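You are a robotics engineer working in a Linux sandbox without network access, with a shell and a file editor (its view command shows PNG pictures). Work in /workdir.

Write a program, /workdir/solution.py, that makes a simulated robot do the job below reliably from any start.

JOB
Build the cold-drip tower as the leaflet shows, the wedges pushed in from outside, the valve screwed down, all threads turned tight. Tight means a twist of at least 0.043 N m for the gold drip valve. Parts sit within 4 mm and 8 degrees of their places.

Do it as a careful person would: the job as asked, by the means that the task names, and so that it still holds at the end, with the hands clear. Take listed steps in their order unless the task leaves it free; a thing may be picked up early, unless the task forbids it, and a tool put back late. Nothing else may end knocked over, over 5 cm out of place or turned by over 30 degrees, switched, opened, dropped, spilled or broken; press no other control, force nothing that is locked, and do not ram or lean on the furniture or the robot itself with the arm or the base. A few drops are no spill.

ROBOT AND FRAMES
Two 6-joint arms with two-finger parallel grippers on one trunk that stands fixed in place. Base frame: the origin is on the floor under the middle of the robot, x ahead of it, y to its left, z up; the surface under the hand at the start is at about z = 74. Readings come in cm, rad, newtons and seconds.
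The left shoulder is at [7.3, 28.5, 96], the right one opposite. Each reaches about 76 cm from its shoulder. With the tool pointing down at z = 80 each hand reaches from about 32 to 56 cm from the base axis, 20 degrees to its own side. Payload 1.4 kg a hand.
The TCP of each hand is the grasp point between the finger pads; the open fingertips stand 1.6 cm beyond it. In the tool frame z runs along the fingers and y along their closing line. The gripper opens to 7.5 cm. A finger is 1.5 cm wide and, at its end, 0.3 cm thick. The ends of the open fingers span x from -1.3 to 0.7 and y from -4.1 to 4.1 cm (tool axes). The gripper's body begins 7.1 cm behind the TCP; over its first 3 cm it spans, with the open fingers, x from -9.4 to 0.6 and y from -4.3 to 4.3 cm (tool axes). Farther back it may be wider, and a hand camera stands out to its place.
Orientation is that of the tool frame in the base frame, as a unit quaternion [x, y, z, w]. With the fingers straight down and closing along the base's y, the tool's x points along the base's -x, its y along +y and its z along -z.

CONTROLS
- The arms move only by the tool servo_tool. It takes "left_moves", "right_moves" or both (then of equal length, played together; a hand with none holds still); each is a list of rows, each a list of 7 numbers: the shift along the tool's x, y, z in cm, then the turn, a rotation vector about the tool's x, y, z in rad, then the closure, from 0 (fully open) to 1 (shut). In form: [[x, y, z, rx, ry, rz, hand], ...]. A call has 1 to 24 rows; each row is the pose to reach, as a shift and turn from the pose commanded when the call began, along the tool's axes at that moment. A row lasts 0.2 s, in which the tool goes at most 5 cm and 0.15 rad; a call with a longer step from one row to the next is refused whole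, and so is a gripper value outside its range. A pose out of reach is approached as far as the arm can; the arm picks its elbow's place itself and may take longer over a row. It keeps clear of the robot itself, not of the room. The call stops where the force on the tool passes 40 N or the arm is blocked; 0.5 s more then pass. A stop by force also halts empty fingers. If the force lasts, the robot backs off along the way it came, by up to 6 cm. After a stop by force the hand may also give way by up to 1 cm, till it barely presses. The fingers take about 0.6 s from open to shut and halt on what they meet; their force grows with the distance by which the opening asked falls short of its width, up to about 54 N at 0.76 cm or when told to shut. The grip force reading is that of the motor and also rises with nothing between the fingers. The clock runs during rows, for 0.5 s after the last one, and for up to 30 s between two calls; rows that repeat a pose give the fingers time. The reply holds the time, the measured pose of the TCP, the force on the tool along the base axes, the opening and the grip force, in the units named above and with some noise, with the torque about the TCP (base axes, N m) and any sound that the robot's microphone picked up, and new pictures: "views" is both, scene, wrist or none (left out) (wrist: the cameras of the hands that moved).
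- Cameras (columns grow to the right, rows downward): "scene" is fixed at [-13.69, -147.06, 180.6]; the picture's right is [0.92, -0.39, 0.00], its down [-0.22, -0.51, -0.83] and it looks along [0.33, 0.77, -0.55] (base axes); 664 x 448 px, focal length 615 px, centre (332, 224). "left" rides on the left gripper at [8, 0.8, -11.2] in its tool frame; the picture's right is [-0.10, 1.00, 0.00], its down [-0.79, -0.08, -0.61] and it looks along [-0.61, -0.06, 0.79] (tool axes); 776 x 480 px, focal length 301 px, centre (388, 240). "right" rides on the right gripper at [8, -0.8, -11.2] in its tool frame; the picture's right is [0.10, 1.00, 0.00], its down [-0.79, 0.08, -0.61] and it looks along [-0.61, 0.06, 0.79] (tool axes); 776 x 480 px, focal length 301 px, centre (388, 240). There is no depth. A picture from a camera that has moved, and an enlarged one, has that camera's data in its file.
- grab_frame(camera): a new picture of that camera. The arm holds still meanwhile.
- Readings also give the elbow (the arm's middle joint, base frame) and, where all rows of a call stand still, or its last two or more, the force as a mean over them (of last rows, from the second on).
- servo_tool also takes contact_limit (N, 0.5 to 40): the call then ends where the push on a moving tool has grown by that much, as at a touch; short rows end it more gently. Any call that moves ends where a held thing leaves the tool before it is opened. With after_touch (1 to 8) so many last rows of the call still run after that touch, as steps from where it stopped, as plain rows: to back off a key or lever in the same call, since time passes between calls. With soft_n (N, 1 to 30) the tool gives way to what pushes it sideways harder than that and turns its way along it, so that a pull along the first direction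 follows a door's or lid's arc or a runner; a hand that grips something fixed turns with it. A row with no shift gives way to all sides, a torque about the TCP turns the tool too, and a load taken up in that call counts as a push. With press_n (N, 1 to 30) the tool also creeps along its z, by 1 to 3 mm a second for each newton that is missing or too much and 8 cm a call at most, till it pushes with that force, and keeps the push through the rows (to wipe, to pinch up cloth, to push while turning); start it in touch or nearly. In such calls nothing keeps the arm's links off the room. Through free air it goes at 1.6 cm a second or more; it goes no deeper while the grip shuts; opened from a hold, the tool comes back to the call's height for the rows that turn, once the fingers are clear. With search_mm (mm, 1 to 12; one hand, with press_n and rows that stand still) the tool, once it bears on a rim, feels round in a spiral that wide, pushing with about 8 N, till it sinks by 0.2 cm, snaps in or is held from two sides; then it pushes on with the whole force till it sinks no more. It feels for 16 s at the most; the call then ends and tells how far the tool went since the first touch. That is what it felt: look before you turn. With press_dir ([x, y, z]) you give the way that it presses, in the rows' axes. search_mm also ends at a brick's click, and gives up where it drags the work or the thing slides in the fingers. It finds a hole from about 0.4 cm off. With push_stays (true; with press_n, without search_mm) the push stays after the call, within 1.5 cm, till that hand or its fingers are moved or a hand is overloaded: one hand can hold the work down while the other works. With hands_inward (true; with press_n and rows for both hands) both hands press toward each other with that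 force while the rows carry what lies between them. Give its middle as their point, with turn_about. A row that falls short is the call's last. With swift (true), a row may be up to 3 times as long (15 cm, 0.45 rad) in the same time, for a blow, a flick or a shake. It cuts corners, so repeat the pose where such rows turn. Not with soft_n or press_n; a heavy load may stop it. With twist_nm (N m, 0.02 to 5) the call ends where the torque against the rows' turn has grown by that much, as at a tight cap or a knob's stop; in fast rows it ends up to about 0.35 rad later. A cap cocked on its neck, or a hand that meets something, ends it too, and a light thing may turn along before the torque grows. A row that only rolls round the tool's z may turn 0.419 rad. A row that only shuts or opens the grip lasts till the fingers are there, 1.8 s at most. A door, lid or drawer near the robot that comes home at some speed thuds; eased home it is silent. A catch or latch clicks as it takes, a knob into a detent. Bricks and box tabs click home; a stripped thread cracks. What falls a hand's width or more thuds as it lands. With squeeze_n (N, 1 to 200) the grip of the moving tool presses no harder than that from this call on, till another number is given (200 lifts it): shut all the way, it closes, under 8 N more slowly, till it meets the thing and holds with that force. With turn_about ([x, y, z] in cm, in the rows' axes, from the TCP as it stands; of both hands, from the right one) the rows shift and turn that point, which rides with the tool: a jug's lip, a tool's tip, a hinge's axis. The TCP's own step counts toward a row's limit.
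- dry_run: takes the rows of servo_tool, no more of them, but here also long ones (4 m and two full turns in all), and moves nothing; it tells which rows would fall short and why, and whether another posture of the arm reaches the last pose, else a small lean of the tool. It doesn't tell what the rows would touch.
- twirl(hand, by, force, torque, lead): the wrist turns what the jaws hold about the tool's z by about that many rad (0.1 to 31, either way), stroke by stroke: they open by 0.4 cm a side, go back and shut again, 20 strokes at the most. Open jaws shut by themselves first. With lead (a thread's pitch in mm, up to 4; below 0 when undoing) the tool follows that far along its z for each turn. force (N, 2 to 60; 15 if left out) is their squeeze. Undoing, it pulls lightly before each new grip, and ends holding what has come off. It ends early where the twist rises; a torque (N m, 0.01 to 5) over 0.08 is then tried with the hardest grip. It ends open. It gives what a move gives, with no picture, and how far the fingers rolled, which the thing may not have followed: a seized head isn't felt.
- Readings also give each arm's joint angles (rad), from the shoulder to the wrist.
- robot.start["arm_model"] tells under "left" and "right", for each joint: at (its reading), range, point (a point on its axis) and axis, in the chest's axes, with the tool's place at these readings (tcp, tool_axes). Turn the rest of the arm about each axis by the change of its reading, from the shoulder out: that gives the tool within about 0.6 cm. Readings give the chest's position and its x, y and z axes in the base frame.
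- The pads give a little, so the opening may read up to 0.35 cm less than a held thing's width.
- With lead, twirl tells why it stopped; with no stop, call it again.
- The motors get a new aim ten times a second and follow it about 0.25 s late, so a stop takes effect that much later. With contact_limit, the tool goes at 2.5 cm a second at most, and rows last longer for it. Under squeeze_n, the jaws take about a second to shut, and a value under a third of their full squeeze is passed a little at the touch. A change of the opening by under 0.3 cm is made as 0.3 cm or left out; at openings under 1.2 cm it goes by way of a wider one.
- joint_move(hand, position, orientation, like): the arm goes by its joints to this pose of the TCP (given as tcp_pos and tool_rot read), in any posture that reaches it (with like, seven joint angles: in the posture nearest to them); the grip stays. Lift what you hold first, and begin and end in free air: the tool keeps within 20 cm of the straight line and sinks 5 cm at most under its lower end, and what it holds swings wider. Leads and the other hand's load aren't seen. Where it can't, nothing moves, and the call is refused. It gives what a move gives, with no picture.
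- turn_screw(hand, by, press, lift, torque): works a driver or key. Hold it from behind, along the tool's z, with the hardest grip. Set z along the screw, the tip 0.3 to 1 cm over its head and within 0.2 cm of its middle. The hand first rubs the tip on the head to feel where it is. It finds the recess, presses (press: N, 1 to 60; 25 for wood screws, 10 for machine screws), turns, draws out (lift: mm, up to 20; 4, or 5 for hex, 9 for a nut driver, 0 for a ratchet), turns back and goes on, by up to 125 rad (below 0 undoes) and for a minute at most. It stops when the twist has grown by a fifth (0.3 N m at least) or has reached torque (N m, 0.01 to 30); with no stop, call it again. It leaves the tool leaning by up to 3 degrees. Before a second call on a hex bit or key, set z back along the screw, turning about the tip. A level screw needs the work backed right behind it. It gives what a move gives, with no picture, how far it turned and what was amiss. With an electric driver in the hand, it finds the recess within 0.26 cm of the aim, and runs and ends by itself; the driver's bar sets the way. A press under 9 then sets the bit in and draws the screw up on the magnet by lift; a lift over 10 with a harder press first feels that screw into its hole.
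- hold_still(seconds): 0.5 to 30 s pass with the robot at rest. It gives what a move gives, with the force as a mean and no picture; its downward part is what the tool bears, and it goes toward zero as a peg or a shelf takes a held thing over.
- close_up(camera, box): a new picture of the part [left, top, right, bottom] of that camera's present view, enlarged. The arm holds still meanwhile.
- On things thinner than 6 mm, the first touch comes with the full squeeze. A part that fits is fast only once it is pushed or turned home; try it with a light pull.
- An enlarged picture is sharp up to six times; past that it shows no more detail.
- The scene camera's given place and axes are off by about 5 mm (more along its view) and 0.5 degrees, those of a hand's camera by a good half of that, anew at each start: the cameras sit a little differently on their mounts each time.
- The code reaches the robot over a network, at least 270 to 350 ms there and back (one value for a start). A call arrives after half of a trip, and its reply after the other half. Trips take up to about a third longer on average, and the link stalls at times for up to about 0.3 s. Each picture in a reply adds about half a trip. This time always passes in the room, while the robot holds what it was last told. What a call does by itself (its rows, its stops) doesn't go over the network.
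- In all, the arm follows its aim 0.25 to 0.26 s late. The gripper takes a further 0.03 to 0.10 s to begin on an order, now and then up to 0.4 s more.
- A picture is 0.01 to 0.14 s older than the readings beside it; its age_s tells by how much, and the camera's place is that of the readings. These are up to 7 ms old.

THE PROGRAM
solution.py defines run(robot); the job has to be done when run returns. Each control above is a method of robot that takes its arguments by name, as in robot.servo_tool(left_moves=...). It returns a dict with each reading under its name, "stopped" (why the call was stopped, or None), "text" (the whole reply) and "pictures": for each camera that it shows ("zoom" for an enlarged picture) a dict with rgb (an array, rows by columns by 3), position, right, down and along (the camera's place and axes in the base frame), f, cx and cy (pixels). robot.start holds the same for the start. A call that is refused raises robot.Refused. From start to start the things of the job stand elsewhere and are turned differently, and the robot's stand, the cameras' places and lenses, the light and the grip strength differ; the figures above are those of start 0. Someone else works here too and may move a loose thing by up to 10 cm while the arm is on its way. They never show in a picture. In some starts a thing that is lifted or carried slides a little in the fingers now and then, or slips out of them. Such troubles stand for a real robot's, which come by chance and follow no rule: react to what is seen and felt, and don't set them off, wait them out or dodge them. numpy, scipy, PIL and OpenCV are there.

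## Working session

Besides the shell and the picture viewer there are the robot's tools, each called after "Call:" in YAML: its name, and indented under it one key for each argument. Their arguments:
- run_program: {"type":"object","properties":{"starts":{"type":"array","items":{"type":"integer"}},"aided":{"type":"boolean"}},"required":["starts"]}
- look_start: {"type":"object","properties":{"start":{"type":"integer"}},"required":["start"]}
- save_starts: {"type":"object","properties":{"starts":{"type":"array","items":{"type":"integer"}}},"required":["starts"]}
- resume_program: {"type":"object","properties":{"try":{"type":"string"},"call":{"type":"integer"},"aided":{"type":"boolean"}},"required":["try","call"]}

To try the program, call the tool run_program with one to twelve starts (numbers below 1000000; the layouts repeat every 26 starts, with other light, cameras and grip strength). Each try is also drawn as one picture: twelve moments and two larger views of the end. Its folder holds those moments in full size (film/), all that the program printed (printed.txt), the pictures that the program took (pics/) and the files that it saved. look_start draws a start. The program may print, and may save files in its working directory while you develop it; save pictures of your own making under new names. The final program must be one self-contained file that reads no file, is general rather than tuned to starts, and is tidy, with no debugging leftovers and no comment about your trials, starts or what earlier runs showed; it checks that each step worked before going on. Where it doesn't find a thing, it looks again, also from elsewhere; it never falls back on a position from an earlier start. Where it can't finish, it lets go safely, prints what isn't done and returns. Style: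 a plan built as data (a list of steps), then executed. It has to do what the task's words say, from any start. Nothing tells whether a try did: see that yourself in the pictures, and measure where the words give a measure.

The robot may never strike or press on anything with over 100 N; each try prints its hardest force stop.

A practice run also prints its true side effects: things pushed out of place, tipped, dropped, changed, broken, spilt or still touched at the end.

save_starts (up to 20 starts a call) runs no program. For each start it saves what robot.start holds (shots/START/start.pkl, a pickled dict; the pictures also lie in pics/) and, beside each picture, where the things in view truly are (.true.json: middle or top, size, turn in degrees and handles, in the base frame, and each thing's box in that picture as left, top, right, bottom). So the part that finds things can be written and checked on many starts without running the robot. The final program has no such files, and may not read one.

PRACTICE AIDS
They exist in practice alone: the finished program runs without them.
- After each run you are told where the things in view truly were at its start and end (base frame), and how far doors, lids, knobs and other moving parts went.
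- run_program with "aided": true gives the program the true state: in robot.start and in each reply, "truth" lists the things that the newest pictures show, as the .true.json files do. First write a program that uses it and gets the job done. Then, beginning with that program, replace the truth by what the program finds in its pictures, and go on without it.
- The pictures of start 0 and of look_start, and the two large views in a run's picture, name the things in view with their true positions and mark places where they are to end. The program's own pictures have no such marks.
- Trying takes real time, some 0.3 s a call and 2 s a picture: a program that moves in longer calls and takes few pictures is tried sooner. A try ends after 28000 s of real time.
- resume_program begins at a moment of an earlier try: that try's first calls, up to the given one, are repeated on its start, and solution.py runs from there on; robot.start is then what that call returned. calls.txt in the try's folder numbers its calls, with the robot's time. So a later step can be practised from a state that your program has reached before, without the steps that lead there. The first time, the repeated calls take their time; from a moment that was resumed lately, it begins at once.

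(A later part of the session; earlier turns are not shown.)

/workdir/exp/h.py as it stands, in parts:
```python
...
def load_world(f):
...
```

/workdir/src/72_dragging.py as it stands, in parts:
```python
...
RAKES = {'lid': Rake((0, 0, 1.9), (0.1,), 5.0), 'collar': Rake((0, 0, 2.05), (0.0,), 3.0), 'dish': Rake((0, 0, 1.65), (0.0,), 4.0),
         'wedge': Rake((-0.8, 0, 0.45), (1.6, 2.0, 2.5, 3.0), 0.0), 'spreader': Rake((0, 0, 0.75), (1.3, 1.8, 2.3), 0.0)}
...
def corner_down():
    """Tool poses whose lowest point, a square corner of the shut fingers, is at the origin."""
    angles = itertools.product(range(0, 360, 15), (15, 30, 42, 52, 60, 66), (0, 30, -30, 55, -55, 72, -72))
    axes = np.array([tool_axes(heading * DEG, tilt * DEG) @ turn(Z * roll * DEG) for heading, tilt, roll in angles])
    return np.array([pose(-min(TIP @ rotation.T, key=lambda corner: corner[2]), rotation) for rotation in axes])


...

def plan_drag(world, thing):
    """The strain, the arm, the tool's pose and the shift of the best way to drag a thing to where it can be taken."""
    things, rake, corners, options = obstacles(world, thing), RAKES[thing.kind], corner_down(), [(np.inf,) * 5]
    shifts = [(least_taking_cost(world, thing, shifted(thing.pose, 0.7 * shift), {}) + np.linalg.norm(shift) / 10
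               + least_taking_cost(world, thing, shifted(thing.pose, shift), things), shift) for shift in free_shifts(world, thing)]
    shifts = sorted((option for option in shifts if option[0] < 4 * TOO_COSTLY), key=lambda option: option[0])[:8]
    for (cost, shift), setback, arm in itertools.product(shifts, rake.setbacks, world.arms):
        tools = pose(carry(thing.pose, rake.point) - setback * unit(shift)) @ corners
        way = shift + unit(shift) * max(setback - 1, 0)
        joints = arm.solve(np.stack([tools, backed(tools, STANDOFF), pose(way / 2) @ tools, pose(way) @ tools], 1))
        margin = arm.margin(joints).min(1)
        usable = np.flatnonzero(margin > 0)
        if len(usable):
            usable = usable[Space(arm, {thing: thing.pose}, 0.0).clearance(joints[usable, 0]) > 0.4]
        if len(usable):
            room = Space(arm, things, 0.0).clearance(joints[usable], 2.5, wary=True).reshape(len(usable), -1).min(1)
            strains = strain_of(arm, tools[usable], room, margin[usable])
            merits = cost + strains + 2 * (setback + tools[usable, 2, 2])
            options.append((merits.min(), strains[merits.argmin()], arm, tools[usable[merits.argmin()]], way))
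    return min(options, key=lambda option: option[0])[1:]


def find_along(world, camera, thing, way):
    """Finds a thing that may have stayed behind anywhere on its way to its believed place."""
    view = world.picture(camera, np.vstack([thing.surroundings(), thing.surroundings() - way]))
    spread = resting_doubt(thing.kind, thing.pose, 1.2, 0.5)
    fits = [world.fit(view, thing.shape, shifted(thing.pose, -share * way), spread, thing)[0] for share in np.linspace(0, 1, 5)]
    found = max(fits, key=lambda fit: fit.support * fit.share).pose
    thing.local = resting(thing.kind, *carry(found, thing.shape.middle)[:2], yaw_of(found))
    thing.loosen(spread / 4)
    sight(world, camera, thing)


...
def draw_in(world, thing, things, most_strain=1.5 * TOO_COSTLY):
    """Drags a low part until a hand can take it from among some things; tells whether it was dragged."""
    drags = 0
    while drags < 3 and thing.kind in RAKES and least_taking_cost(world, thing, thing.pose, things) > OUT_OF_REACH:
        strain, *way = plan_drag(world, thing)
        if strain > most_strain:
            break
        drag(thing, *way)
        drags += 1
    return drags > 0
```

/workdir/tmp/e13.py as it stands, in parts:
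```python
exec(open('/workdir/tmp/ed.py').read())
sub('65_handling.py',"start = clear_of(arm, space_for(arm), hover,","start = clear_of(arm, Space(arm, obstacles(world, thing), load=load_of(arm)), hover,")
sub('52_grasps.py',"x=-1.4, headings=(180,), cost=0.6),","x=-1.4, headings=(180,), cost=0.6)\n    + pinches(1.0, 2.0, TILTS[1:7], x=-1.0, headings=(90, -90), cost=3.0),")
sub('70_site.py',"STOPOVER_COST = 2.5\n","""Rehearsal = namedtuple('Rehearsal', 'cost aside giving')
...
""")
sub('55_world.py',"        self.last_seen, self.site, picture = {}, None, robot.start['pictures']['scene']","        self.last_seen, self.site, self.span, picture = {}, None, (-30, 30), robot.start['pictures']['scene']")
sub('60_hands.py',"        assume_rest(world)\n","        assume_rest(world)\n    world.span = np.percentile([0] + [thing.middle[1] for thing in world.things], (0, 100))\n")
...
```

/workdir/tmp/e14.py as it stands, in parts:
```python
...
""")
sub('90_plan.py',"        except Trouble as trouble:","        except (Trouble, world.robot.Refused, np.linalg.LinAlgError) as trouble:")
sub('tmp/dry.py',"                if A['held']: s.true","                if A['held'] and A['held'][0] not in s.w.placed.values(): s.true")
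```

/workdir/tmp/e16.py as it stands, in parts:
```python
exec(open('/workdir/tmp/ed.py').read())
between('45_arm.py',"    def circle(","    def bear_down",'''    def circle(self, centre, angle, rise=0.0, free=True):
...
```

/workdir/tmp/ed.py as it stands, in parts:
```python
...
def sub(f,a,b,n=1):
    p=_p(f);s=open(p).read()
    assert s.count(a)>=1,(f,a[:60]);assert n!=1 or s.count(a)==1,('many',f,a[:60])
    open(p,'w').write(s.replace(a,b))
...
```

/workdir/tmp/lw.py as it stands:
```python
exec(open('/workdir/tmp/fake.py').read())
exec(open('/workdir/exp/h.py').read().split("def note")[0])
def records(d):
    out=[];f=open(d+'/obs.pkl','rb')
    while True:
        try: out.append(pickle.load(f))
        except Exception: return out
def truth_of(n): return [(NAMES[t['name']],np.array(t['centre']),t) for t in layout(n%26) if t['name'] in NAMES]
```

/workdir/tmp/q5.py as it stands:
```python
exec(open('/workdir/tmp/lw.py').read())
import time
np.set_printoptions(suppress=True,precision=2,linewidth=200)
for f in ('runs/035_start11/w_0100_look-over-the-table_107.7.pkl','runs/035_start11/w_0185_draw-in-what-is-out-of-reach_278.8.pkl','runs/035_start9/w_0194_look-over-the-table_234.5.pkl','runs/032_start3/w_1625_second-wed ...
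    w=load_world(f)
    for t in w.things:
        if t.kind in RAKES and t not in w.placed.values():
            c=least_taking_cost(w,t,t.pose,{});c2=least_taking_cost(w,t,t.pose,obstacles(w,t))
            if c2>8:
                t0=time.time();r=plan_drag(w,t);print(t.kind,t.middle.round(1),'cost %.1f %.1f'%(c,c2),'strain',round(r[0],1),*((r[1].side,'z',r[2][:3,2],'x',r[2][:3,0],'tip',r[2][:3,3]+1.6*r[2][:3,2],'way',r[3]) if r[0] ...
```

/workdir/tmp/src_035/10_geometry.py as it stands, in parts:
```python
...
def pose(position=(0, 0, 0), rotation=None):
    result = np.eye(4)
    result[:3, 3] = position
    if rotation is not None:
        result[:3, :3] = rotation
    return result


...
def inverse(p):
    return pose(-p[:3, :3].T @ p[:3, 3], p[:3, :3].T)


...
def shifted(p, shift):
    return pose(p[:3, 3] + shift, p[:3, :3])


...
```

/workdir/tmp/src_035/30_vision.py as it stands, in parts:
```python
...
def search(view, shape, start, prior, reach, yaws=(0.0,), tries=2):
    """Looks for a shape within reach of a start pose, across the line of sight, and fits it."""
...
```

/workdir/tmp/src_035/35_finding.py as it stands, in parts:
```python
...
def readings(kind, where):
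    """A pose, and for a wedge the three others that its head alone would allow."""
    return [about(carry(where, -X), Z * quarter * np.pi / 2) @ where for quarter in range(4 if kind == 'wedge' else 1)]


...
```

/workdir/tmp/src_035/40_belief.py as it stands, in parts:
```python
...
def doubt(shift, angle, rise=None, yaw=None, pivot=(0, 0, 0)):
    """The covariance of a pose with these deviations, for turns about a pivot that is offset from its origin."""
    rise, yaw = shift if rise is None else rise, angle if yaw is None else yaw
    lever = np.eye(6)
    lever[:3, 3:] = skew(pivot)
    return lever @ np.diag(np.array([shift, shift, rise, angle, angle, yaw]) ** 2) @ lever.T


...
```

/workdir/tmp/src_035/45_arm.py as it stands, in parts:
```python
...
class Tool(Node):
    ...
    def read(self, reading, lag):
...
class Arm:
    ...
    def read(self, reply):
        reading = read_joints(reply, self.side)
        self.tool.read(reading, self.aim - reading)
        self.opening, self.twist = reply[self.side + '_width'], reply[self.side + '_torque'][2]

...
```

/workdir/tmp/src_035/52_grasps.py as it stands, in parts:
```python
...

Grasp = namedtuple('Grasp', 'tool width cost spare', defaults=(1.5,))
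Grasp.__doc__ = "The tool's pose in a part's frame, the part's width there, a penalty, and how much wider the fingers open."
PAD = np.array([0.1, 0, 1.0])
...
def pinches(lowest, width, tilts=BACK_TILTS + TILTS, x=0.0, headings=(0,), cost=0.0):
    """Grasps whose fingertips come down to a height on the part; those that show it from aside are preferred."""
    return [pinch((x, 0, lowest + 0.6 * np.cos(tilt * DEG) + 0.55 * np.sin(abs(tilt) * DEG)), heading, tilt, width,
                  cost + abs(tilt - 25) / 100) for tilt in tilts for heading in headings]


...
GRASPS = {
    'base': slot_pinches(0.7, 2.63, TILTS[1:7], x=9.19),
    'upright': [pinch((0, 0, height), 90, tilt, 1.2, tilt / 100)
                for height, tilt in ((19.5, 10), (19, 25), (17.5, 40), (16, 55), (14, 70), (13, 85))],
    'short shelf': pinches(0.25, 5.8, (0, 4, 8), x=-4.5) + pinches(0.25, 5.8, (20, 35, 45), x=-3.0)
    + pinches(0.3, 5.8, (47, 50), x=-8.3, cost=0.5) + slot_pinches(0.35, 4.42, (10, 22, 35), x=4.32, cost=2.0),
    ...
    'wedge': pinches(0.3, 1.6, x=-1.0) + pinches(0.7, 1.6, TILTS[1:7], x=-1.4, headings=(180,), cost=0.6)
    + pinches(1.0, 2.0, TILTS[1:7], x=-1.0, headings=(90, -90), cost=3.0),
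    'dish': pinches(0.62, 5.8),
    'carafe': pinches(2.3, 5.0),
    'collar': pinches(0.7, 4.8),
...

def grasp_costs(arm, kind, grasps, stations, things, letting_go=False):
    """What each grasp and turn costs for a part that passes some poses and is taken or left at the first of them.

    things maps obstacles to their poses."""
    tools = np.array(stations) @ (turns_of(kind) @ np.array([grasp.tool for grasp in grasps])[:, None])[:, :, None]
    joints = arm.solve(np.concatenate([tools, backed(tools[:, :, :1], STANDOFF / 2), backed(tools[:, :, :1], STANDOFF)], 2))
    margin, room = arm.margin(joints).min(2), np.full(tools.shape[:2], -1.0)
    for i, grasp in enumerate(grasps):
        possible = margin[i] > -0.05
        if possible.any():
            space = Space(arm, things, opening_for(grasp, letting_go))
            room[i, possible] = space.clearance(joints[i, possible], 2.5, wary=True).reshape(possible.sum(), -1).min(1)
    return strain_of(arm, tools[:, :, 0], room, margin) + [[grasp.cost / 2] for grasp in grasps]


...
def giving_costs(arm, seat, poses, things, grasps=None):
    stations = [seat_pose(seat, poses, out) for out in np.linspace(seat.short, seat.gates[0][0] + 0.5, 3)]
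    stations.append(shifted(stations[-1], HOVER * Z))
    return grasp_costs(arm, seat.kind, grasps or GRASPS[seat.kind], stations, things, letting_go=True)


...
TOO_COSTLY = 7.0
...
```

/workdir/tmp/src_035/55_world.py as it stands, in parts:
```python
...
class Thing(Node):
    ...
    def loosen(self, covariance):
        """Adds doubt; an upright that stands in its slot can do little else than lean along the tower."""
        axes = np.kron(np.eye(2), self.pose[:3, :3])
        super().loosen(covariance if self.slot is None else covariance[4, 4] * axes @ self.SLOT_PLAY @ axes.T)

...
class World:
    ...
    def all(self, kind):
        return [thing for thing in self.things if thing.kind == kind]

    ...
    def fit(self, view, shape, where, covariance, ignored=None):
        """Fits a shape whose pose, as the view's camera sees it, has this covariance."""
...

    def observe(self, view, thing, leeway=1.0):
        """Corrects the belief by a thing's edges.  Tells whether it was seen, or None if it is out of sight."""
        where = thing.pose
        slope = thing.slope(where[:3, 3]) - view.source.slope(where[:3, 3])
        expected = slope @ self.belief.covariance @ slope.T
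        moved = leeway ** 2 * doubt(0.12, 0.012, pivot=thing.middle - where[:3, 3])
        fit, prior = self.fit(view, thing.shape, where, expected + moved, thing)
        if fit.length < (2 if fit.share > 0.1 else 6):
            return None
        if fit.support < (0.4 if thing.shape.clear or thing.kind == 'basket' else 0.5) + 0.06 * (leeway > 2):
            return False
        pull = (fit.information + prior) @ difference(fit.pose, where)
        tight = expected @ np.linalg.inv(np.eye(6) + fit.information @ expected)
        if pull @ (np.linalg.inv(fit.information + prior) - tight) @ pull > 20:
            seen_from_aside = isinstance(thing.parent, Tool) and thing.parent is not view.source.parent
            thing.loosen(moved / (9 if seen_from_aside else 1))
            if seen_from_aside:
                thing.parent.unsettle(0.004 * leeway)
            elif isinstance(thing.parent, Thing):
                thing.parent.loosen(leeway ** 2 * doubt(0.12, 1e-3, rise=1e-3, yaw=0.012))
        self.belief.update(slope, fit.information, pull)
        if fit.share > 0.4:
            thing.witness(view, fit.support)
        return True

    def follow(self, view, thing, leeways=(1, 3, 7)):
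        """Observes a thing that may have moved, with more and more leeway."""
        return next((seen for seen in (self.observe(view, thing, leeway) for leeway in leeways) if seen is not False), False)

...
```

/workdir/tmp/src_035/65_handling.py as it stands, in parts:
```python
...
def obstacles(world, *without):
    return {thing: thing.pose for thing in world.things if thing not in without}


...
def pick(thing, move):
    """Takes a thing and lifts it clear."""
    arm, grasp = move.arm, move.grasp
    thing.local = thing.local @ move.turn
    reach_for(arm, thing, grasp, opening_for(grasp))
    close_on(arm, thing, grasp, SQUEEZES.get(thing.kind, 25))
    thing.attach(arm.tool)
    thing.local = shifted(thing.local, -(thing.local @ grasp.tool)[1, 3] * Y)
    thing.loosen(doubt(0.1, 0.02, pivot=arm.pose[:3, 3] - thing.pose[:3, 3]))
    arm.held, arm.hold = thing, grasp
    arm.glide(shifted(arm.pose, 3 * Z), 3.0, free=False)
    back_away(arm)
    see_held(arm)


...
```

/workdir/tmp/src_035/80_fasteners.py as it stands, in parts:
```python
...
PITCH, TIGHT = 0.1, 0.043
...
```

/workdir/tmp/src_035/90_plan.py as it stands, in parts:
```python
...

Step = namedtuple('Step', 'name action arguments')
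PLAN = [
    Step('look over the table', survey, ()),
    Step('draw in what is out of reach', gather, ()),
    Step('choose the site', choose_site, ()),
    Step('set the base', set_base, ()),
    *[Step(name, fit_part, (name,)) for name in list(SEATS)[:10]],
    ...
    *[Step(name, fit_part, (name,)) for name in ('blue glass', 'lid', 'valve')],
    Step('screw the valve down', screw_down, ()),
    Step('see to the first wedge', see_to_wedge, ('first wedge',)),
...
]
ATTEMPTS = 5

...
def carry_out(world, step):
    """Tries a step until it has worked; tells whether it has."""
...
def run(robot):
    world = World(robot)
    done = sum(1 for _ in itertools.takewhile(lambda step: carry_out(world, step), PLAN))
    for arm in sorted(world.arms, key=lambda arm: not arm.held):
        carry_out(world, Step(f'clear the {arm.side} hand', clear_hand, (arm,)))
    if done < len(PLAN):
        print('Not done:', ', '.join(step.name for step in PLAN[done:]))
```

```bash
cd /workdir && python3 - <<'E'
exec(open('/workdir/tmp/ed.py').read())
sub('52_grasps.py','''Grasp = namedtuple('Grasp', 'tool width cost spare', defaults=(1.5,))
Grasp.__doc__ = "The tool's pose in a part's frame, the part's width there, a penalty, and how much wider the fingers open."''',
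'''Grasp = namedtuple('Grasp', 'tool width cost spare rough', defaults=(1.5, False))
Grasp.__doc__ = """The tool's pose in a part's frame, the part's width there, a penalty, and how much wider the fingers open.
A rough grasp may turn the part, and only serves to bring it to a better spot."""''')
sub('52_grasps.py',"""headings=(90, -90), cost=3.0),
    'dish'""","""headings=(90, -90), cost=3.0)
    + [grasp._replace(rough=True) for grasp in pinches(0.9, 2.05, (-42, -28, -14, 0, 20, 38, 50), -1.0, range(0, 360, 20), 5.0)],
    'dish'""")
sub('52_grasps.py',"""    return grasp_costs(arm, seat.kind, grasps or GRASPS[seat.kind], stations, things, letting_go=True)
""","""    return grasp_costs(arm, seat.kind, grasps or GRASPS[seat.kind], stations, things, letting_go=True, exact=bool(seat.on))
""")
sub('52_grasps.py',"def grasp_costs(arm, kind, grasps, stations, things, letting_go=False):","def grasp_costs(arm, kind, grasps, stations, things, letting_go=False, exact=False):")
sub('52_grasps.py',"        if possible.any():\n            space","        if possible.any() and not (exact and grasp.rough):\n            space")
sub('65_handling.py',"thing.loosen(doubt(0.1, 0.02, pivot=arm.pose[:3, 3] - thing.pose[:3, 3]))","thing.loosen(doubt(0.1, 0.02, yaw=0.35 if grasp.rough else 0.02, pivot=arm.pose[:3, 3] - thing.pose[:3, 3]))")
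sub('72_dragging.py','''def plan_drag(world, thing):
    """The strain, the arm, the tool's pose and the shift of the best way to drag a thing to where it can be taken."""
    things, rake, corners, options = obstacles(world, thing), RAKES[thing.kind], corner_down(), [(np.inf,) * 5]''','''def plan_drag(world, thing, most_strain):
    """The arm, the tool's pose and the shift of the best way to drag a thing toward where it can be taken, if there is one."""
    things, rake, corners, options = obstacles(world, thing), RAKES[thing.kind], corner_down(), [(np.inf,)]''')
sub('72_dragging.py',"option[0] < 4 * TOO_COSTLY","option[0] < 6 * TOO_COSTLY")
sub('72_dragging.py','''            merits = cost + strains + 2 * (setback + tools[usable, 2, 2])
            options.append((merits.min(), strains[merits.argmin()], arm, tools[usable[merits.argmin()]], way))
''','''            totals = np.where(strains < most_strain, cost + strains + 2 * (setback + tools[usable, 2, 2]), np.inf)
            options.append((totals.min(), arm, tools[usable[totals.argmin()]], way))
''')
sub('72_dragging.py','''        strain, *way = plan_drag(world, thing)
        if strain > most_strain:
''','''        way = plan_drag(world, thing, most_strain)
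        if not way:
''')
sub('72_dragging.py',"while drags < 3 and","while drags < 4 and")
sub('72_dragging.py','''    fits = [world.fit(view, thing.shape, shifted(thing.pose, -share * way), spread, thing)[0] for share in np.linspace(0, 1, 5)]
''','''    fits = [world.fit(view, thing.shape, start, spread, thing)[0]
            for share in np.linspace(0, 1, 5) for start in readings(thing.kind, shifted(thing.pose, -share * way))]
''')
E
grep -n "^def doubt" -A8 src/*.py; sed -i 's/r=plan_drag(w,t);print(t.kind,t.middle.round(1),.cost %.1f %.1f.%(c,c2),.*$/r=plan_drag(w,t,10.5);print(t.kind,t.middle.round(1),"cost %.1f %.1f"%(c,c2),*((r[0].side,"z",r[1][:3,2],"x",r[1][:3,0],"tip",r[1][:3,3]+1.6*r[1][:3,2],"way",r[2]) if r else ()),"%.1fs"%(time.time()-t0))/; s/if c2>8/if c2>2/' tmp/q5.py; ./build.sh exp/h.py; python3 tmp/q5.py
```

```text
src/40_belief.py:17:def doubt(shift, angle, rise=None, yaw=None, pivot=(0, 0, 0)):
src/40_belief.py-18-    """The covariance of a pose with these deviations, for turns about a pivot that is offset from its origin."""
src/40_belief.py-19-    rise, yaw = shift if rise is None else rise, angle if yaw is None else yaw
src/40_belief.py-20-    lever = np.eye(6)
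src/40_belief.py-21-    lever[:3, 3:] = skew(pivot)
src/40_belief.py-22-    return lever @ np.diag(np.array([shift, shift, rise, angle, angle, yaw]) ** 2) @ lever.T
src/40_belief.py-23-
src/40_belief.py-24-
src/40_belief.py-25-class Belief:
lid [ 79.9 -28.4  74.9] cost 216.6 216.6 right z [ 0.88 -0.24 -0.41] x [ 0.12  0.95 -0.28] tip [ 80.09 -29.    76.32] way [-10.   0.   0.] 0.4s
lid [ 75.  -25.5  74.9] cost 216.6 216.6 right z [ 0.79  0.   -0.62] x [-0.19  0.95 -0.24] tip [ 75.35 -25.98  76.27] way [-8.66 -5.    0.  ] 0.9s
wedge [17.9  9.7 74.9] cost 15.7 15.7 left z [-0.58 -0.33 -0.74] x [-0.28  0.94 -0.21] tip [17.06  8.46 74.76] way [1.19 4.44 0.  ] 8.3s
wedge [ 21.7 -12.2  74.9] cost 1.2 7.0 12.2s
```

```bash
cd /workdir && cat src/80_fasteners.py; awk '$1>=1135' runs/035_start14/log.txt | cut -c1-170 | head -40
```

```text
# ---------------------------------------------------------------- the wedges and the valve

KNOB_SQUEEZE, KNOB_PUSH = 20, 10
PITCH, TIGHT = 0.1, 0.043


def press_wedge(world, name):
    """Squeezes a wedge home between one finger on its head and the other behind the upright."""
    wedge, seat = world.placed[name], SEATS[name]
    costs = np.array([clamping_costs(arm, seat_pose(seat, world.poses()), obstacles(world, wedge)) for arm in world.arms])
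    side, number = np.unravel_index(costs.argmin(), costs.shape)
    arm, clamp = world.arms[side], CLAMPS[number]
    seating = Seating(arm, wedge, seat)
    out = max(seating.out(), 0)
    opening = min(clamp.width + 2 * out + 1.4, FULL_OPENING)
    reach_for(arm, wedge, clamp._replace(tool=shifted(clamp.tool, out * X)), opening)
    arm.grip(0.0, 40)
    wedge.local = wedge.local @ pose(np.clip(out + clamp.width - arm.opening, 0, out) * X)
    wedge.loosen(doubt(0.2, 0.03))
    arm.grip(opening)
    back_away(arm)
    seating.check(0.0)
    if seating.out() > 0.15:
        raise Trouble('the wedge is not home')


def see_to_wedge(world, name):
    """Looks whether a wedge is still home, and presses it back if it has worked loose."""
    wedge = world.placed[name]
    seating = Seating(min(world.arms, key=lambda arm: np.linalg.norm(arm.nominal_shoulder[:3, 3] - wedge.middle)), wedge, SEATS[name])
    wedge.loosen(doubt(0.1, 0.02))
    if not seating.look_from_aside() or seating.out() > 0.15:
        press_wedge(world, name)


def screw_down(world):
    """Turns the valve, stroke by stroke, until it sinks no more and the twist has grown.

    The hand pushes down as it turns, so that the glass holds in its shelf until the twist is well over what is due."""
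    valve, lid = world.placed['valve'], world.placed['lid']
    _, arm, grasp, span = best_stroke(world.arms, valve.pose, obstacles(world, valve, lid))

    def look():
        view = world.picture(arm.camera, np.vstack([lid.surroundings(1.0), carry(valve.pose, 10 * Z)]))
        if not all([world.follow(view, lid), world.follow(view, valve)]):
            raise Trouble('the valve is not to be seen')
        return (inverse(lid.pose @ SEATS['valve'].local) @ valve.pose)[2, 3]

    def stroke():
        knob = carry(valve.pose, KNOB * Z)
        close_on(arm, valve, grasp, KNOB_SQUEEZE)
        try:
            arm.bear_down(KNOB_PUSH)
            angle = -arm.circle(knob, -span, free=False)
            twists.append(arm.twist)
        finally:
            arm.bear_down(0.0)
        arm.grip(KNOB_OPENING)
        arm.circle(knob, angle, rise=0.5)
        world.placed['base'].loosen(doubt(0.1, 1e-3, rise=1e-3, yaw=0.01))
        valve.loosen(doubt(0.05, 0.01))
        look()
        steer(arm, arm.tool, lambda: valve.pose @ grasp.tool, look, tolerances(0.25, 0.15, 0.03, 0.05), 3)
        return angle

    reach_for(arm, valve, grasp, KNOB_OPENING)
    heights, twists, idle = [look()], [], 0
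    while idle < 6 and len(twists) * span < 14 * np.pi:
        due = PITCH * stroke() / (2 * np.pi)
        heights.append(look())
        idle = idle + 1 if heights[-2] - heights[-1] < 0.6 * due else 0
        grown = twists[-1] - np.median(twists[:-idle - 1] or twists)
        if idle and heights[-1] < 0.0 and (grown > 1.5 * TIGHT or idle > 2):
            return back_away(arm)
    raise Trouble('the valve does not run down its thread')
1137 1718.0   steer r valve z25.77 [-0.1  0.5 -1.1] [-4 -1  4] x1.1 F [2.7, 2.0, 3.7] w 2.45  r:lid91 r:val100 l:lid82 l:val85
1140 1721.7   steer r valve z23.63 [-0.1 -0.1  0.2] [-2  3  0] x0.2 F [4.1, -0.2, 2.7] w 2.45  r:lid71 r:val100 l:lid82 l:val82
1143 1725.4   steer r valve z21.66 [ 1.4 -0.7  0.1] [-5  1 -6] x0.9 F [0.0, -2.0, 4.0] w 2.45  r:lid97 r:val98 l:lid80 l:val83
1147 1731.0   check [ 0.4  0.1 -2.  -2.6  0.2 -8.9] :lid97 r:val98 l:lid78 l:val74
1148 1733.4 SNAP valve cpu 161
1148 1733.4 STEP screw the valve down
1158 1751.6   steer r tool z34.58 [-1.3  0.8 -1.1] [-1 -8 -4] x0.3 F [6.8, 0.2, 5.4] w 4.95 :res86 r:upr91 r:rac88 r:wed95 r:wed94 r:upr80 r:lid74 r:val78 r:val83
1160 1755.0   steer r tool z32.35 [-0.8 -0.2 -0.3] [-2  0  0] x0.3 F [6.4, -0.5, 4.0] w 4.95  r:val84
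1162 1758.1   steer r tool z30.71 [-0.3 -0.3 -0.7] [-6  4 -5] x0.4 F [6.5, 0.1, 2.8] w 4.95  r:val81
1163 1758.1 TROUBLE the valve is not to be seen
1173 1773.9   steer r tool z34.51 [-0.3  1.1 -0.3] [ 1 -2 -5] x0.2 F [6.9, -0.3, 4.0] w 4.95 :res86 r:upr82 r:rac90 r:upr81 r:wed95 r:wed92 r:lid71 r:val77 r:val83
1175 1777.3   steer r tool z32.46 [-0.3 -0.  -1.2] [ 1  5 -2] x0.5 F [6.4, -0.8, 4.0] w 4.95  r:val83
1177 1780.4   steer r tool z30.76 [ 0.2  0.2 -1.2] [ 0  6 -1] x0.7 F [6.3, -0.6, 3.8] w 4.95  r:val80
1178 1780.4 TROUBLE the valve is not to be seen
1188 1796.2   steer r tool z34.62 [-0.4  1.4 -1.3] [ 3 -3 -3] x0.3 F [5.6, -0.6, 4.5] w 4.95 :res84 r:upr92 r:rac92 r:upr71 r:wed95 r:wed92 r:lid77 r:val81 r:val81
1190 1799.6   steer r tool z32.23 [-0.8 -0.4  1.1] [-4  1  3] x0.5 F [7.0, -0.4, 4.8] w 4.95  r:val85
1192 1802.7   steer r tool z30.61 [-0.1  0.1  0.4] [ 0  1 -3] x0.2 F [4.7, -0.1, 3.3] w 4.95  r:val82
1193 1802.7 TROUBLE the valve is not to be seen
1201 1814.2   steer r tool z34.47 [ 0.3 -0.8  0.2] [  0 -10  -7] x0.3 F [7.0, -0.1, 4.6] w 4.95 :res78 r:upr88 r:rac90 r:upr82 r:wed95 r:wed96 r:lid77 r:val82 r:val84
1203 1817.5   steer r tool z32.30 [-1.9  0.6  0.4] [ 2 -2  0] x0.8 F [6.9, 0.4, 4.8] w 4.95  r:val86
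1205 1820.6   steer r tool z30.67 [-0.5 -0.2 -0.2] [ 0  1 -3] x0.3 F [6.0, 0.2, 4.2] w 4.95  r:val80
1209 1830.7   circle -110 [-0.3 -0.1 -1. ] [-4.  4.  5.] F [0.2, -3.7, 7.5] [0.0, 0.05, 0.16] w 2.5 out 0.244 {}
1212 1838.9   circle 110 [0.  0.1 2.3] [-5.  2. -1.] F [-6.5, -0.1, -5.3] [-0.07, -0.09, -0.11] w 5.0 out 0.244 
1215 1841.8   steer r tool z30.50 [0.2 1.7 0.9] [ 8  0 -5] x0.7 F [-0.9, 0.0, 0.4] w 5.0 d48! r:lid79 r:val85 r:lid45! r:lid55! r:lid56 r:val88 r:lid54 r:val87
1219 1851.8   circle -110 [-0.3 -1.3 -1.5] [-13.   6.  -2.] F [-0.7, -5.0, 6.1] [0.14, 0.02, 0.13] w 2.49 out 0.188 {}
1222 1860.1   circle 110 [ 0.8 -0.3  3.1] [-1.  5. -4.] F [-7.1, -0.1, -4.4] [-0.04, -0.11, -0.12] w 4.99 out 0.188 
1225 1862.9   steer r tool z30.35 [-1.6 -0.   2.3] [0 2 1] x1.6 F [1.1, 0.8, 3.1] w 4.99  r:lid56 r:val88 r:lid55 r:val86 r:lid54 r:val87
1227 1865.6   steer r tool z30.46 [-0.7  0.4  1.2] [ 0  1 -3] x0.8 F [-5.6, -0.6, -5.3] w 4.99  r:lid55 r:val88
1231 1875.5   circle -110 [ 0.  -1.1 -1. ] [-9.  8. -2.] F [-0.9, -6.6, 6.1] [0.1, 0.02, 0.12] w 2.49 out 0.179 {}
1234 1883.8   circle 110 [-0.1 -0.8  4.1] [-4.  3. -2.] F [-6.4, 0.2, -4.9] [-0.03, -0.06, -0.08] w 4.99 out 0.179 
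1237 1886.5   steer r tool z30.70 [-1.  -0.1 -1.4] [ 7 -5 -4] x0.9 F [-0.2, 1.4, 3.3] w 4.99  r:lid57 r:val88 r:lid53 r:val86 r:lid55 r:val88
1241 1896.5   circle -110 [-0.1 -2.1 -1.7] [-17.  11.  -1.] F [-0.2, -5.7, 5.5] [-0.04, 0.05, 0.1] w 2.46 out 0.161 {}
1244 1904.7   circle 110 [-0.6 -0.   4.2] [ 2.  4. -0.] F [-7.1, 0.0, -4.6] [-0.04, -0.09, -0.12] w 4.96 out 0.161 
1247 1907.7   steer r tool z30.43 [-1.2  0.3  1. ] [  4  -2 -10] x0.7 F [0.2, 0.7, 1.6] w 4.96  r:lid54 r:val86 r:lid53 r:val88 r:lid54 r:val90
1251 1917.8   circle -110 [ 0.3 -0.7 -1.3] [-9. 12. -7.] F [-1.2, -4.2, 6.1] [0.13, -0.07, 0.08] w 2.48 out 0.132 {}
1254 1926.0   circle 110 [ 0.1 -0.4  4.6] [3. 1. 1.] F [-6.8, -0.1, -5.4] [0.0, -0.09, -0.12] w 4.98 out 0.132 
1257 1928.8   steer r tool z30.50 [-0.1 -0.4  0.1] [11  1 -6] x0.4 F [-2.0, 1.9, 2.5] w 4.98  r:lid53 r:val87 r:lid51 r:val88 r:lid55 r:val90
1261 1938.8   circle -110 [-0.6 -0.9 -1.4] [-11.  12.  -3.] F [-0.9, -6.1, 5.9] [0.17, 0.04, 0.09] w 2.49 out 0.110 {}
1264 1947.0   circle 110 [ 0.7 -0.   4.5] [-1.  6. -2.] F [-6.2, -0.1, -5.7] [-0.04, -0.09, -0.09] w 4.99 out 0.110 
1267 1949.9   steer r tool z30.44 [0.  0.1 0.4] [ 12 -10  -6] x0.4 F [0.3, 1.9, 2.9] w 4.99  r:lid55 r:val90 r:lid57 r:val88 r:lid56 r:val89
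```

```bash
cd /workdir && python3 tmp/ov.py 035_start14 1150 1157 1162 1163 1178 1208
```

```text
(no output)
```

View /workdir/tmp/v.png

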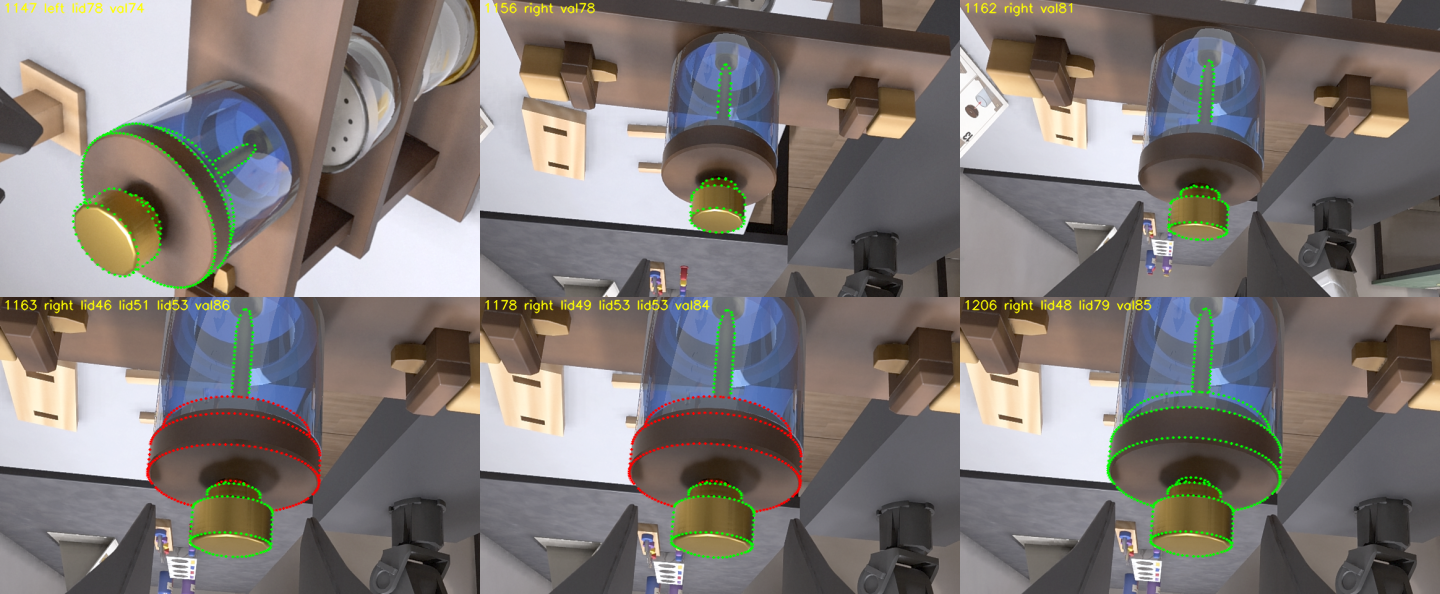

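```bash
cd /workdir && for s in 3 8 10 11 14 16 17 18 19; do echo -n "$s: "; grep "circle -" runs/035_start$s/log.txt | python3 -c "
import sys,re
L=[re.search(r'circle (\S+).*F \[.*?\] \[(.*?)\] w (\S+) out (\S+)',l).groups() for l in sys.stdin]
print(L[0][0],len(L),' '.join('%s/%s'%(l[3],l[1].split(', ')[2]) for l in L[-7:]),end=' ')"; grep "steer.*val" runs/035_start$s/log.txt | tail -1 | cut -c1-0 2>/dev/null; python3 - <<E
exec(open('/workdir/tmp/lw.py').read())
import glob
w=load_world(sorted(glob.glob('runs/035_start$s/w_*screw*'))[-1]);print('end %.3f'%((inverse(w.placed['lid'].pose)@w.placed['valve'].pose)[2,3]+5.18))
E
done; ls runs/035_start14; cat runs/035_start14/printed.txt
```

```text
3: -110 12 0.100/0.11 0.074/0.06 0.047/0.06 0.019/0.03 -0.006/0.18 -0.030/0.15 -0.061/0.18 end -0.060
8: -120 10 0.170/0.08 0.137/0.11 0.102/0.06 0.067/0.07 0.030/0.05 -0.007/0.14 -0.040/0.2 end -0.051
10: -120 10 0.151/0.14 0.096/0.06 0.061/0.14 0.013/0.12 -0.024/0.11 -0.063/0.2 -0.099/0.22 end -0.110
11: -110 11 0.082/0.08 0.047/0.03 0.020/0.05 -0.014/0.05 -0.044/0.07 -0.073/0.12 -0.100/0.19 end -0.094
14: -110 11 0.132/0.08 0.110/0.09 0.077/0.07 0.051/0.12 0.019/0.12 -0.008/0.27 -0.032/0.23 end -0.033
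16: -110 11 0.124/0.1 0.095/0.11 0.066/0.08 0.038/0.1 0.014/0.1 -0.017/0.22 -0.044/0.22 end -0.054
17: -120 10 0.102/0.07 0.068/0.1 0.033/0.13 -0.001/0.11 -0.037/0.13 -0.070/0.15 -0.102/0.21 end -0.096
18: -120 10 0.103/0.08 0.066/0.02 0.033/0.09 0.000/0.07 -0.034/0.05 -0.065/0.18 -0.098/0.29 end -0.096
19: -110 12 0.086/0.12 0.059/0.08 0.031/0.07 -0.002/0.11 -0.030/0.21 -0.057/0.17 -0.067/0.2 end -0.076
calls.txt
film
film.png
log.txt
obs.pkl
pics
printed.txt
solution.py
w_0108_look-over-the-table_119.3.pkl
w_0109_draw-in-what-is-out-of-reach_120.7.pkl
w_0110_choose-the-site_145.2.pkl
w_0184_set-the-base_263.8.pkl
w_0250_first-upright_356.1.pkl
w_0304_second-upright_443.4.pkl
w_0355_dish_536.3.pkl
w_0405_carafe_620.7.pkl
w_0456_collar_701.3.pkl
w_0588_short-shelf_890.3.pkl
w_0638_brewing-glass_969.0.pkl
w_0692_basket_1050.3.pkl
w_0744_spreader_1131.6.pkl
w_0811_long-shelf_1218.1.pkl
w_0857_first-wedge_1299.0.pkl
w_0880_press-the-first-wedge-home_1340.0.pkl
w_0950_second-wedge_1449.9.pkl
w_0968_press-the-second-wedge-home_1478.1.pkl
w_1052_blue-glass_1588.8.pkl
w_1094_lid_1650.7.pkl
w_1148_valve_1733.4.pkl
w_1320_screw-the-valve-down_2061.3.pkl
w_1344_see-to-the-first-wedge_2111.9.pkl
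w_1349_see-to-the-second-wedge_2122.2.pkl
w_1352_clear-the-left-hand_2132.5.pkl
w_1355_clear-the-right-hand_2141.5.pkl
blue glass: the valve has been moved
screw the valve down: the valve is not to be seen
screw the valve down: the valve is not to be seen
screw the valve down: the valve is not to be seen
```

```bash
cd /workdir && python3 - <<'E'
exec(open('/workdir/tmp/ed.py').read())
sub('55_world.py','def observe(self, view, thing, leeway=1.0):','def observe(self, view, thing, leeway=1.0, lenience=0.0):')
sub('55_world.py',"else 0.5) + 0.06 * (leeway > 2):","else 0.5) + 0.06 * (leeway > 2) - lenience:")
sub('80_fasteners.py',"if not all([world.follow(view, lid), world.follow(view, valve)]):","if not all([world.observe(view, lid, lenience=0.15) or world.follow(view, lid), world.follow(view, valve)]):")
sub('80_fasteners.py',"""        grown = twists[-1] - np.median(twists[:-idle - 1] or twists)
        if idle and heights[-1] < 0.0 and (grown > 1.5 * TIGHT or idle > 2):""","""        grown = min(twists[-2:]) - np.median(twists[:-idle - 1] or twists)
        if idle and heights[-1] < 0.0 and (grown > 1.3 * TIGHT or idle > 2):""")
sub('90_plan.py',"Step = namedtuple('Step', 'name action arguments')","Step = namedtuple('Step', 'name action arguments needed', defaults=((), True))")
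sub('90_plan.py',"""    Step('look over the table', survey, ()),
    Step('draw in what is out of reach', gather, ()),
    Step('choose the site', choose_site, ()),
    Step('set the base', set_base, ()),""","""    Step('look over the table', survey),
    Step('draw in what is out of reach', gather, needed=False),
    Step('choose the site', choose_site),
    Step('set the base', set_base),""")
sub('90_plan.py',"screw_down, ()),","screw_down),")
sub('90_plan.py',"ATTEMPTS = 5","ATTEMPTS = 7")
sub('90_plan.py',"lambda step: carry_out(world, step), PLAN","lambda step: carry_out(world, step) or not step.needed, PLAN")
E
awk '$1>=1040 && $1<=1200' runs/035_start8/log.txt | grep -v "steer" | cut -c1-150 | head -30;  awk '$1>=1040 && $1<=1110' runs/035_start8/log.txt | grep "steer" | cut -c1-170 | tail -8; echo; awk '$1>=690 && $1<=900' runs/035_start9/log.txt | grep -v "steer" | cut -c1-150 | head -30
```

```text
1042 1473.0   DROP long shelf True gate 3.1 out 2.52 [0.9 0.7] 77 r:upr- r:lon84 r:upr- r:upr68 r:lon94
1097 1526.5   DROP long shelf False gate 3.1 out 3.48 [ 1.  -0.5] 98 r:upr- r:lon89 r:upr- r:upr90 r:lon92
1112 1541.0   DROP long shelf False gate 3.1 out 3.29 [-0.  -0.1] 96 r:upr- r:lon83 r:upr- r:upr93 r:lon92
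1137 1564.9   DROP long shelf False gate 3.1 out 3.4 [-0.  -0.2] 97 r:upr- r:lon87 r:upr- r:upr89 r:lon92
1157 1584.5   DROP long shelf False gate 3.1 out 3.49 [0.3 0.9] 96 r:upr- r:lon88 r:upr- r:upr87 r:lon92
1172 1598.8   DROP long shelf False gate 3.1 out 3.45 [0.6 0.5] 96 r:upr- r:lon85 r:upr- r:upr92 r:lon92
1172 1598.8 TROUBLE the long shelf does not go into its place
1174 1606.3 PLACE long shelf
1186 1606.3   cams [[27.0, -2.0, 105.0], [54.0, -23.0, 116.0]]
1057 1487.6   steer l long shelf z21.44 [ 0.1  1.3 -3.3] [1 9 0] x3.3 F [4.0, -8.8, 4.0] w 5.71 l:upr41! l:upr59 l:lon81 r:upr77 r:upr- r:lon87 r:upr- r:upr76 r:lon96
1062 1493.4   steer l long shelf z24.48 [-4.3  1.   1.1] [  6  -3 -33] x4.8 F [1.4, 0.5, -4.9] w 5.71  l:upr- l:lon96 r:upr19! r:upr86 r:upr- r:lon87 r:upr- r:upr91 r:lon
1067 1498.6   steer l long shelf z24.53 [-1.6 -0.6  0.5] [  2 -10  -1] x1.8 F [4.1, -6.2, 2.0] w 5.71 89 l:upr- l:upr- l:lon95 r:upr96 r:upr- r:lon85 r:upr- r:upr92 r:lon
1072 1503.1   steer l long shelf z24.56 [-1.1 -0.9  0.3] [-3 -7 -2] x1.2 F [3.3, -1.6, -0.7] w 5.71 90 l:upr- l:upr- l:lon95 r:upr97 r:upr- r:lon84 r:upr- r:upr91 r:lon91
1077 1507.6   steer l long shelf z24.51 [-1.2 -0.9  0.8] [  0 -11  -1] x1.4 F [3.4, -5.4, -0.1] w 5.71 89 l:upr- l:upr- l:lon95 r:upr98 r:upr- r:lon88 r:upr- r:upr92 r:lo
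1082 1512.2   steer l long shelf z24.52 [-1.2 -0.9  0.7] [  2 -12  -1] x1.4 F [4.2, -4.0, 0.8] w 5.71 90 l:upr- l:upr- l:lon94 r:upr97 r:upr- r:lon85 r:upr- r:upr92 r:lon
1087 1516.9   steer l long shelf z24.61 [ 0.8 -0.2 -0.2] [-7 -4 -1] x0.9 F [2.8, -1.9, -0.1] w 5.71 88 l:upr- l:upr- l:lon95 r:upr98 r:upr- r:lon86 r:upr- r:upr88 r:lon92
1102 1531.3   steer l long shelf z24.62 [ 0.1 -0.4 -0.3] [ 4 -1  2] x0.5 F [-0.2, -1.9, 1.6] w 5.71 90 l:upr- l:upr- l:lon95 r:upr96 r:upr- r:lon85 r:upr- r:upr92 r:lon93

 705 1076.0   DROP collar False gate 0.8 out 1.85 [ 5.9 -6.3] ar39! r:col43! r:col51! r:col48! l:bas64
 745 1119.0   DROP collar False gate 0.8 out 1.79 [ 7.1 -8.2] ar29! r:col12! r:col51! r:col51! l:bas65
 780 1159.9   DROP collar False gate 0.8 out 1.41 [ 2.5 -7.1] ar26! r:col18! r:col33! r:col36! l:bas61
 811 1199.2   DROP collar False gate 0.8 out 1.13 [ 3.7 -4. ] col89 r:car57 r:col39! r:col31! r:col40!
 841 1238.6   DROP collar False gate 0.8 out 1.38 [-0.9 -1.3] col90 r:car53 r:col16! r:col46! r:col50!
 853 1253.8   DROP collar False gate 0.8 out 1.38 [-5.2  7.4]  l:car- l:col98 r:car53 r:col20! r:col62
 869 1270.7   DROP collar False gate 0.8 out 1.02 [-0.4  0.7] ar29! r:col31! r:col48! r:col35! l:bas59
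 869 1270.7 TROUBLE the collar does not go into its place
 872 1281.4 PLACE collar
 886 1306.6   cams [[32.0, 5.0, 111.0], [36.0, -17.0, 96.0]]
```

```bash
cd /workdir && awk '$1>=640 && $1<=720' runs/035_start9/log.txt | cut -c1-200 | head -24; awk '$1>=870 && $1<=925' runs/035_start9/log.txt | cut -c1-180 | head -14;  python3 tmp/ov.py 035_start9 668 669 677 678 686 687
```

```text
 649 1007.9   cams [[32.0, 10.0, 103.0], [42.0, -34.0, 91.0]]
 652 1013.2   steer l collar z9.80 [-0.1  0.8 -0.1] [0 8 2] x0.3 F [0.0, 0.8, 2.2] w 4.69 dis47! l:car85 l:col82 r:car61 r:col75 l:car95 l:col83 r:car69 r:col63
 655 1017.0   steer l collar z8.53 [ 0.3  0.6 -0.5] [11 -3 -5] x0.7 F [-0.7, 0.5, 1.6] w 4.69  l:car91 l:col81 r:car78 r:col59
 658 1020.6   DROP collar True gate 0.8 out 0.38 [ 1.1 -0.5]  l:car87 l:col82 r:car78 r:col61
 661 1024.2   steer l collar z8.24 [-3.4 10.4 -9.3] [149  -6  -5] x9.2 F [1.7, -3.1, 2.2] w 4.69  l:car80 l:col83 r:car78 r:col49! r:col53! r:col64
 664 1028.8   steer l collar z10.09 [ 15.3   1.8 -27.8] [ 33 -13  25] x27.8 F [-4.6, 6.0, 4.4] w 4.65  l:car73 l:col95 r:car48 r:col16! r:col37! r:col80
 668 1034.5   steer l collar z9.64 [  4.9  -3.1 -23.2] [  3 -19  -6] x23.2 F [-3.0, 0.7, 2.8] w 4.65  l:car58 l:col93 r:car35! r:col41! r:col42! r:col44!
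 672 1038.3   steer l collar z9.44 [ 6.3 -2.6 -9.5] [-20  -8  20] x11.9 F [2.6, -3.1, 6.8] w 4.65  l:car- l:col91 r:car38! r:col34! r:col41! r:col32! l:bas65
 676 1042.5   steer l collar z9.38 [ 4.3 -2.2 -8.9] [ -8 -17   4] x8.9 F [-7.2, 7.3, 3.7] w 4.65  l:car- l:col94 r:car39! r:col44! r:col31! r:col39! l:bas58
 679 1046.9   steer l collar z9.31 [ 5.3 -2.8 -8.2] [-12 -16   4] x10.1 F [0.9, -4.1, 6.7] w 4.65  l:car- l:col90 r:car41 r:col42! r:col46! r:col44!
 683 1050.6   steer l collar z9.30 [ 5.2 -2.7 -8.1] [-12 -16   4] x9.9 F [-1.4, -2.3, 5.8] w 4.65  l:car- l:col89 r:car38! r:col43! r:col46! r:col46! l:bas60
 687 1054.8   steer l collar z9.29 [ 5.1 -2.7 -7.9] [-12 -15   4] x9.8 F [-3.3, 1.2, 5.3] w 4.65  l:car- l:col89 r:car38! r:col43! r:col46! r:col51! l:bas57
 691 1059.1   steer l collar z9.26 [ 5.  -2.6 -7.7] [-11 -15   4] x9.6 F [-1.7, -2.3, 5.9] w 4.65  l:car- l:col90 r:car36! r:col43! r:col48! r:col45! l:bas58
 695 1063.1   steer l collar z9.25 [ 5.  -2.6 -7.6] [-11 -14   4] x9.6 F [-1.9, -0.8, 5.4] w 4.65  l:car- l:col89 r:car37! r:col44! r:col45! r:col47! l:bas57
 698 1067.3   steer l collar z9.26 [ 5.2 -2.9 -7.7] [-12 -14   5] x9.9 F [-3.0, 1.2, 5.0] w 4.65  l:car- l:col90 r:car40 r:col44! r:col45! r:col52!
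 705 1076.0   DROP collar False gate 0.8 out 1.85 [ 5.9 -6.3] ar39! r:col43! r:col51! r:col48! l:bas64
 709 1080.5   steer l collar z9.15 [ 5.7 -6.6 -6.9] [-27 -22   0] x12.6 F [3.0, -5.5, 0.7] w 4.65  l:car- l:col74 r:car37! r:col44! r:col51! r:col50! l:bas64
 713 1084.6   steer l collar z9.05 [ 6.1 -6.5 -5.9] [-26 -24   1] x12.0 F [-3.9, 3.6, 4.3] w 4.65  l:car- l:col73 r:car36! r:col44! r:col50! r:col51! l:bas64
 717 1088.8   steer l collar z9.06 [ 3.8 -3.6 -6. ] [-15 -16   1] x7.9 F [-4.5, 3.0, 4.1] w 4.65  l:car- l:col73 r:car27! r:col24! r:col48! r:col49! l:bas63
 872 1281.4 PLACE collar
 886 1306.6   cams [[32.0, 5.0, 111.0], [36.0, -17.0, 96.0]]
 890 1316.2   steer l collar z10.04 [-0.1  0.2 -3.2] [-119   29    0] x2.4 F [-0.2, -2.1, 3.0] w 4.65 col77 r:car53 r:col58 l:car- l:col82 r:car75 r:col27! r:col51! r:col77
 893 1321.1   steer l collar z9.99 [-1.1 -1.8 -2.9] [-24   2  -4] x0.7 F [-0.1, -1.4, 1.8] w 4.65  l:car36! l:col99 r:car75 r:col69
 896 1324.9   steer l collar z8.61 [ 0.9 -0.9 -2.2] [ 1 -1 -4] x2.5 F [-0.3, -0.9, 3.3] w 4.65  l:car- l:col100 r:car74 r:col70
 899 1328.3   steer l collar z8.34 [ 2.5 -1.5  0.5] [-2 -6 -3] x3.3 F [-2.7, -0.4, 2.2] w 4.65  l:car- l:col100 r:car77 r:col69
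 902 1332.0   steer l collar z8.29 [ 1.3 -0.3  0.9] [ 6 -5 -4] x1.4 F [-2.3, 0.0, 2.5] w 4.65  l:car- l:col100 r:car78 r:col68
 905 1335.4   steer l collar z8.56 [-0.5  0.3 -1.7] [10  6 -5] x0.9 F [3.5, -0.2, -3.7] w 4.65  l:car- l:col100 r:car74 r:col67
 908 1339.2   DROP collar True gate 0.8 out 0.56 [0.3 1.2]  l:car- l:col99 r:car73 r:col69
 911 1343.1   steer l collar z7.37 [ 0.   1.4 -1.4] [-12  -5 -11] x1.4 F [-0.2, 2.5, 2.1] w 4.65  l:car- l:col99 r:car89 r:col77
 915 1349.2   check [  0.2  -0.5  -0.1  -4.6  -1.7 -10.6] :car84 l:col84 r:car84 r:col74
 916 1351.9 SNAP collar cpu 228
 916 1351.9 STEP short shelf
 916 1351.9 PICK short shelf left cost 5.91 tilt 4 [25.03 27.91 75.78]
```

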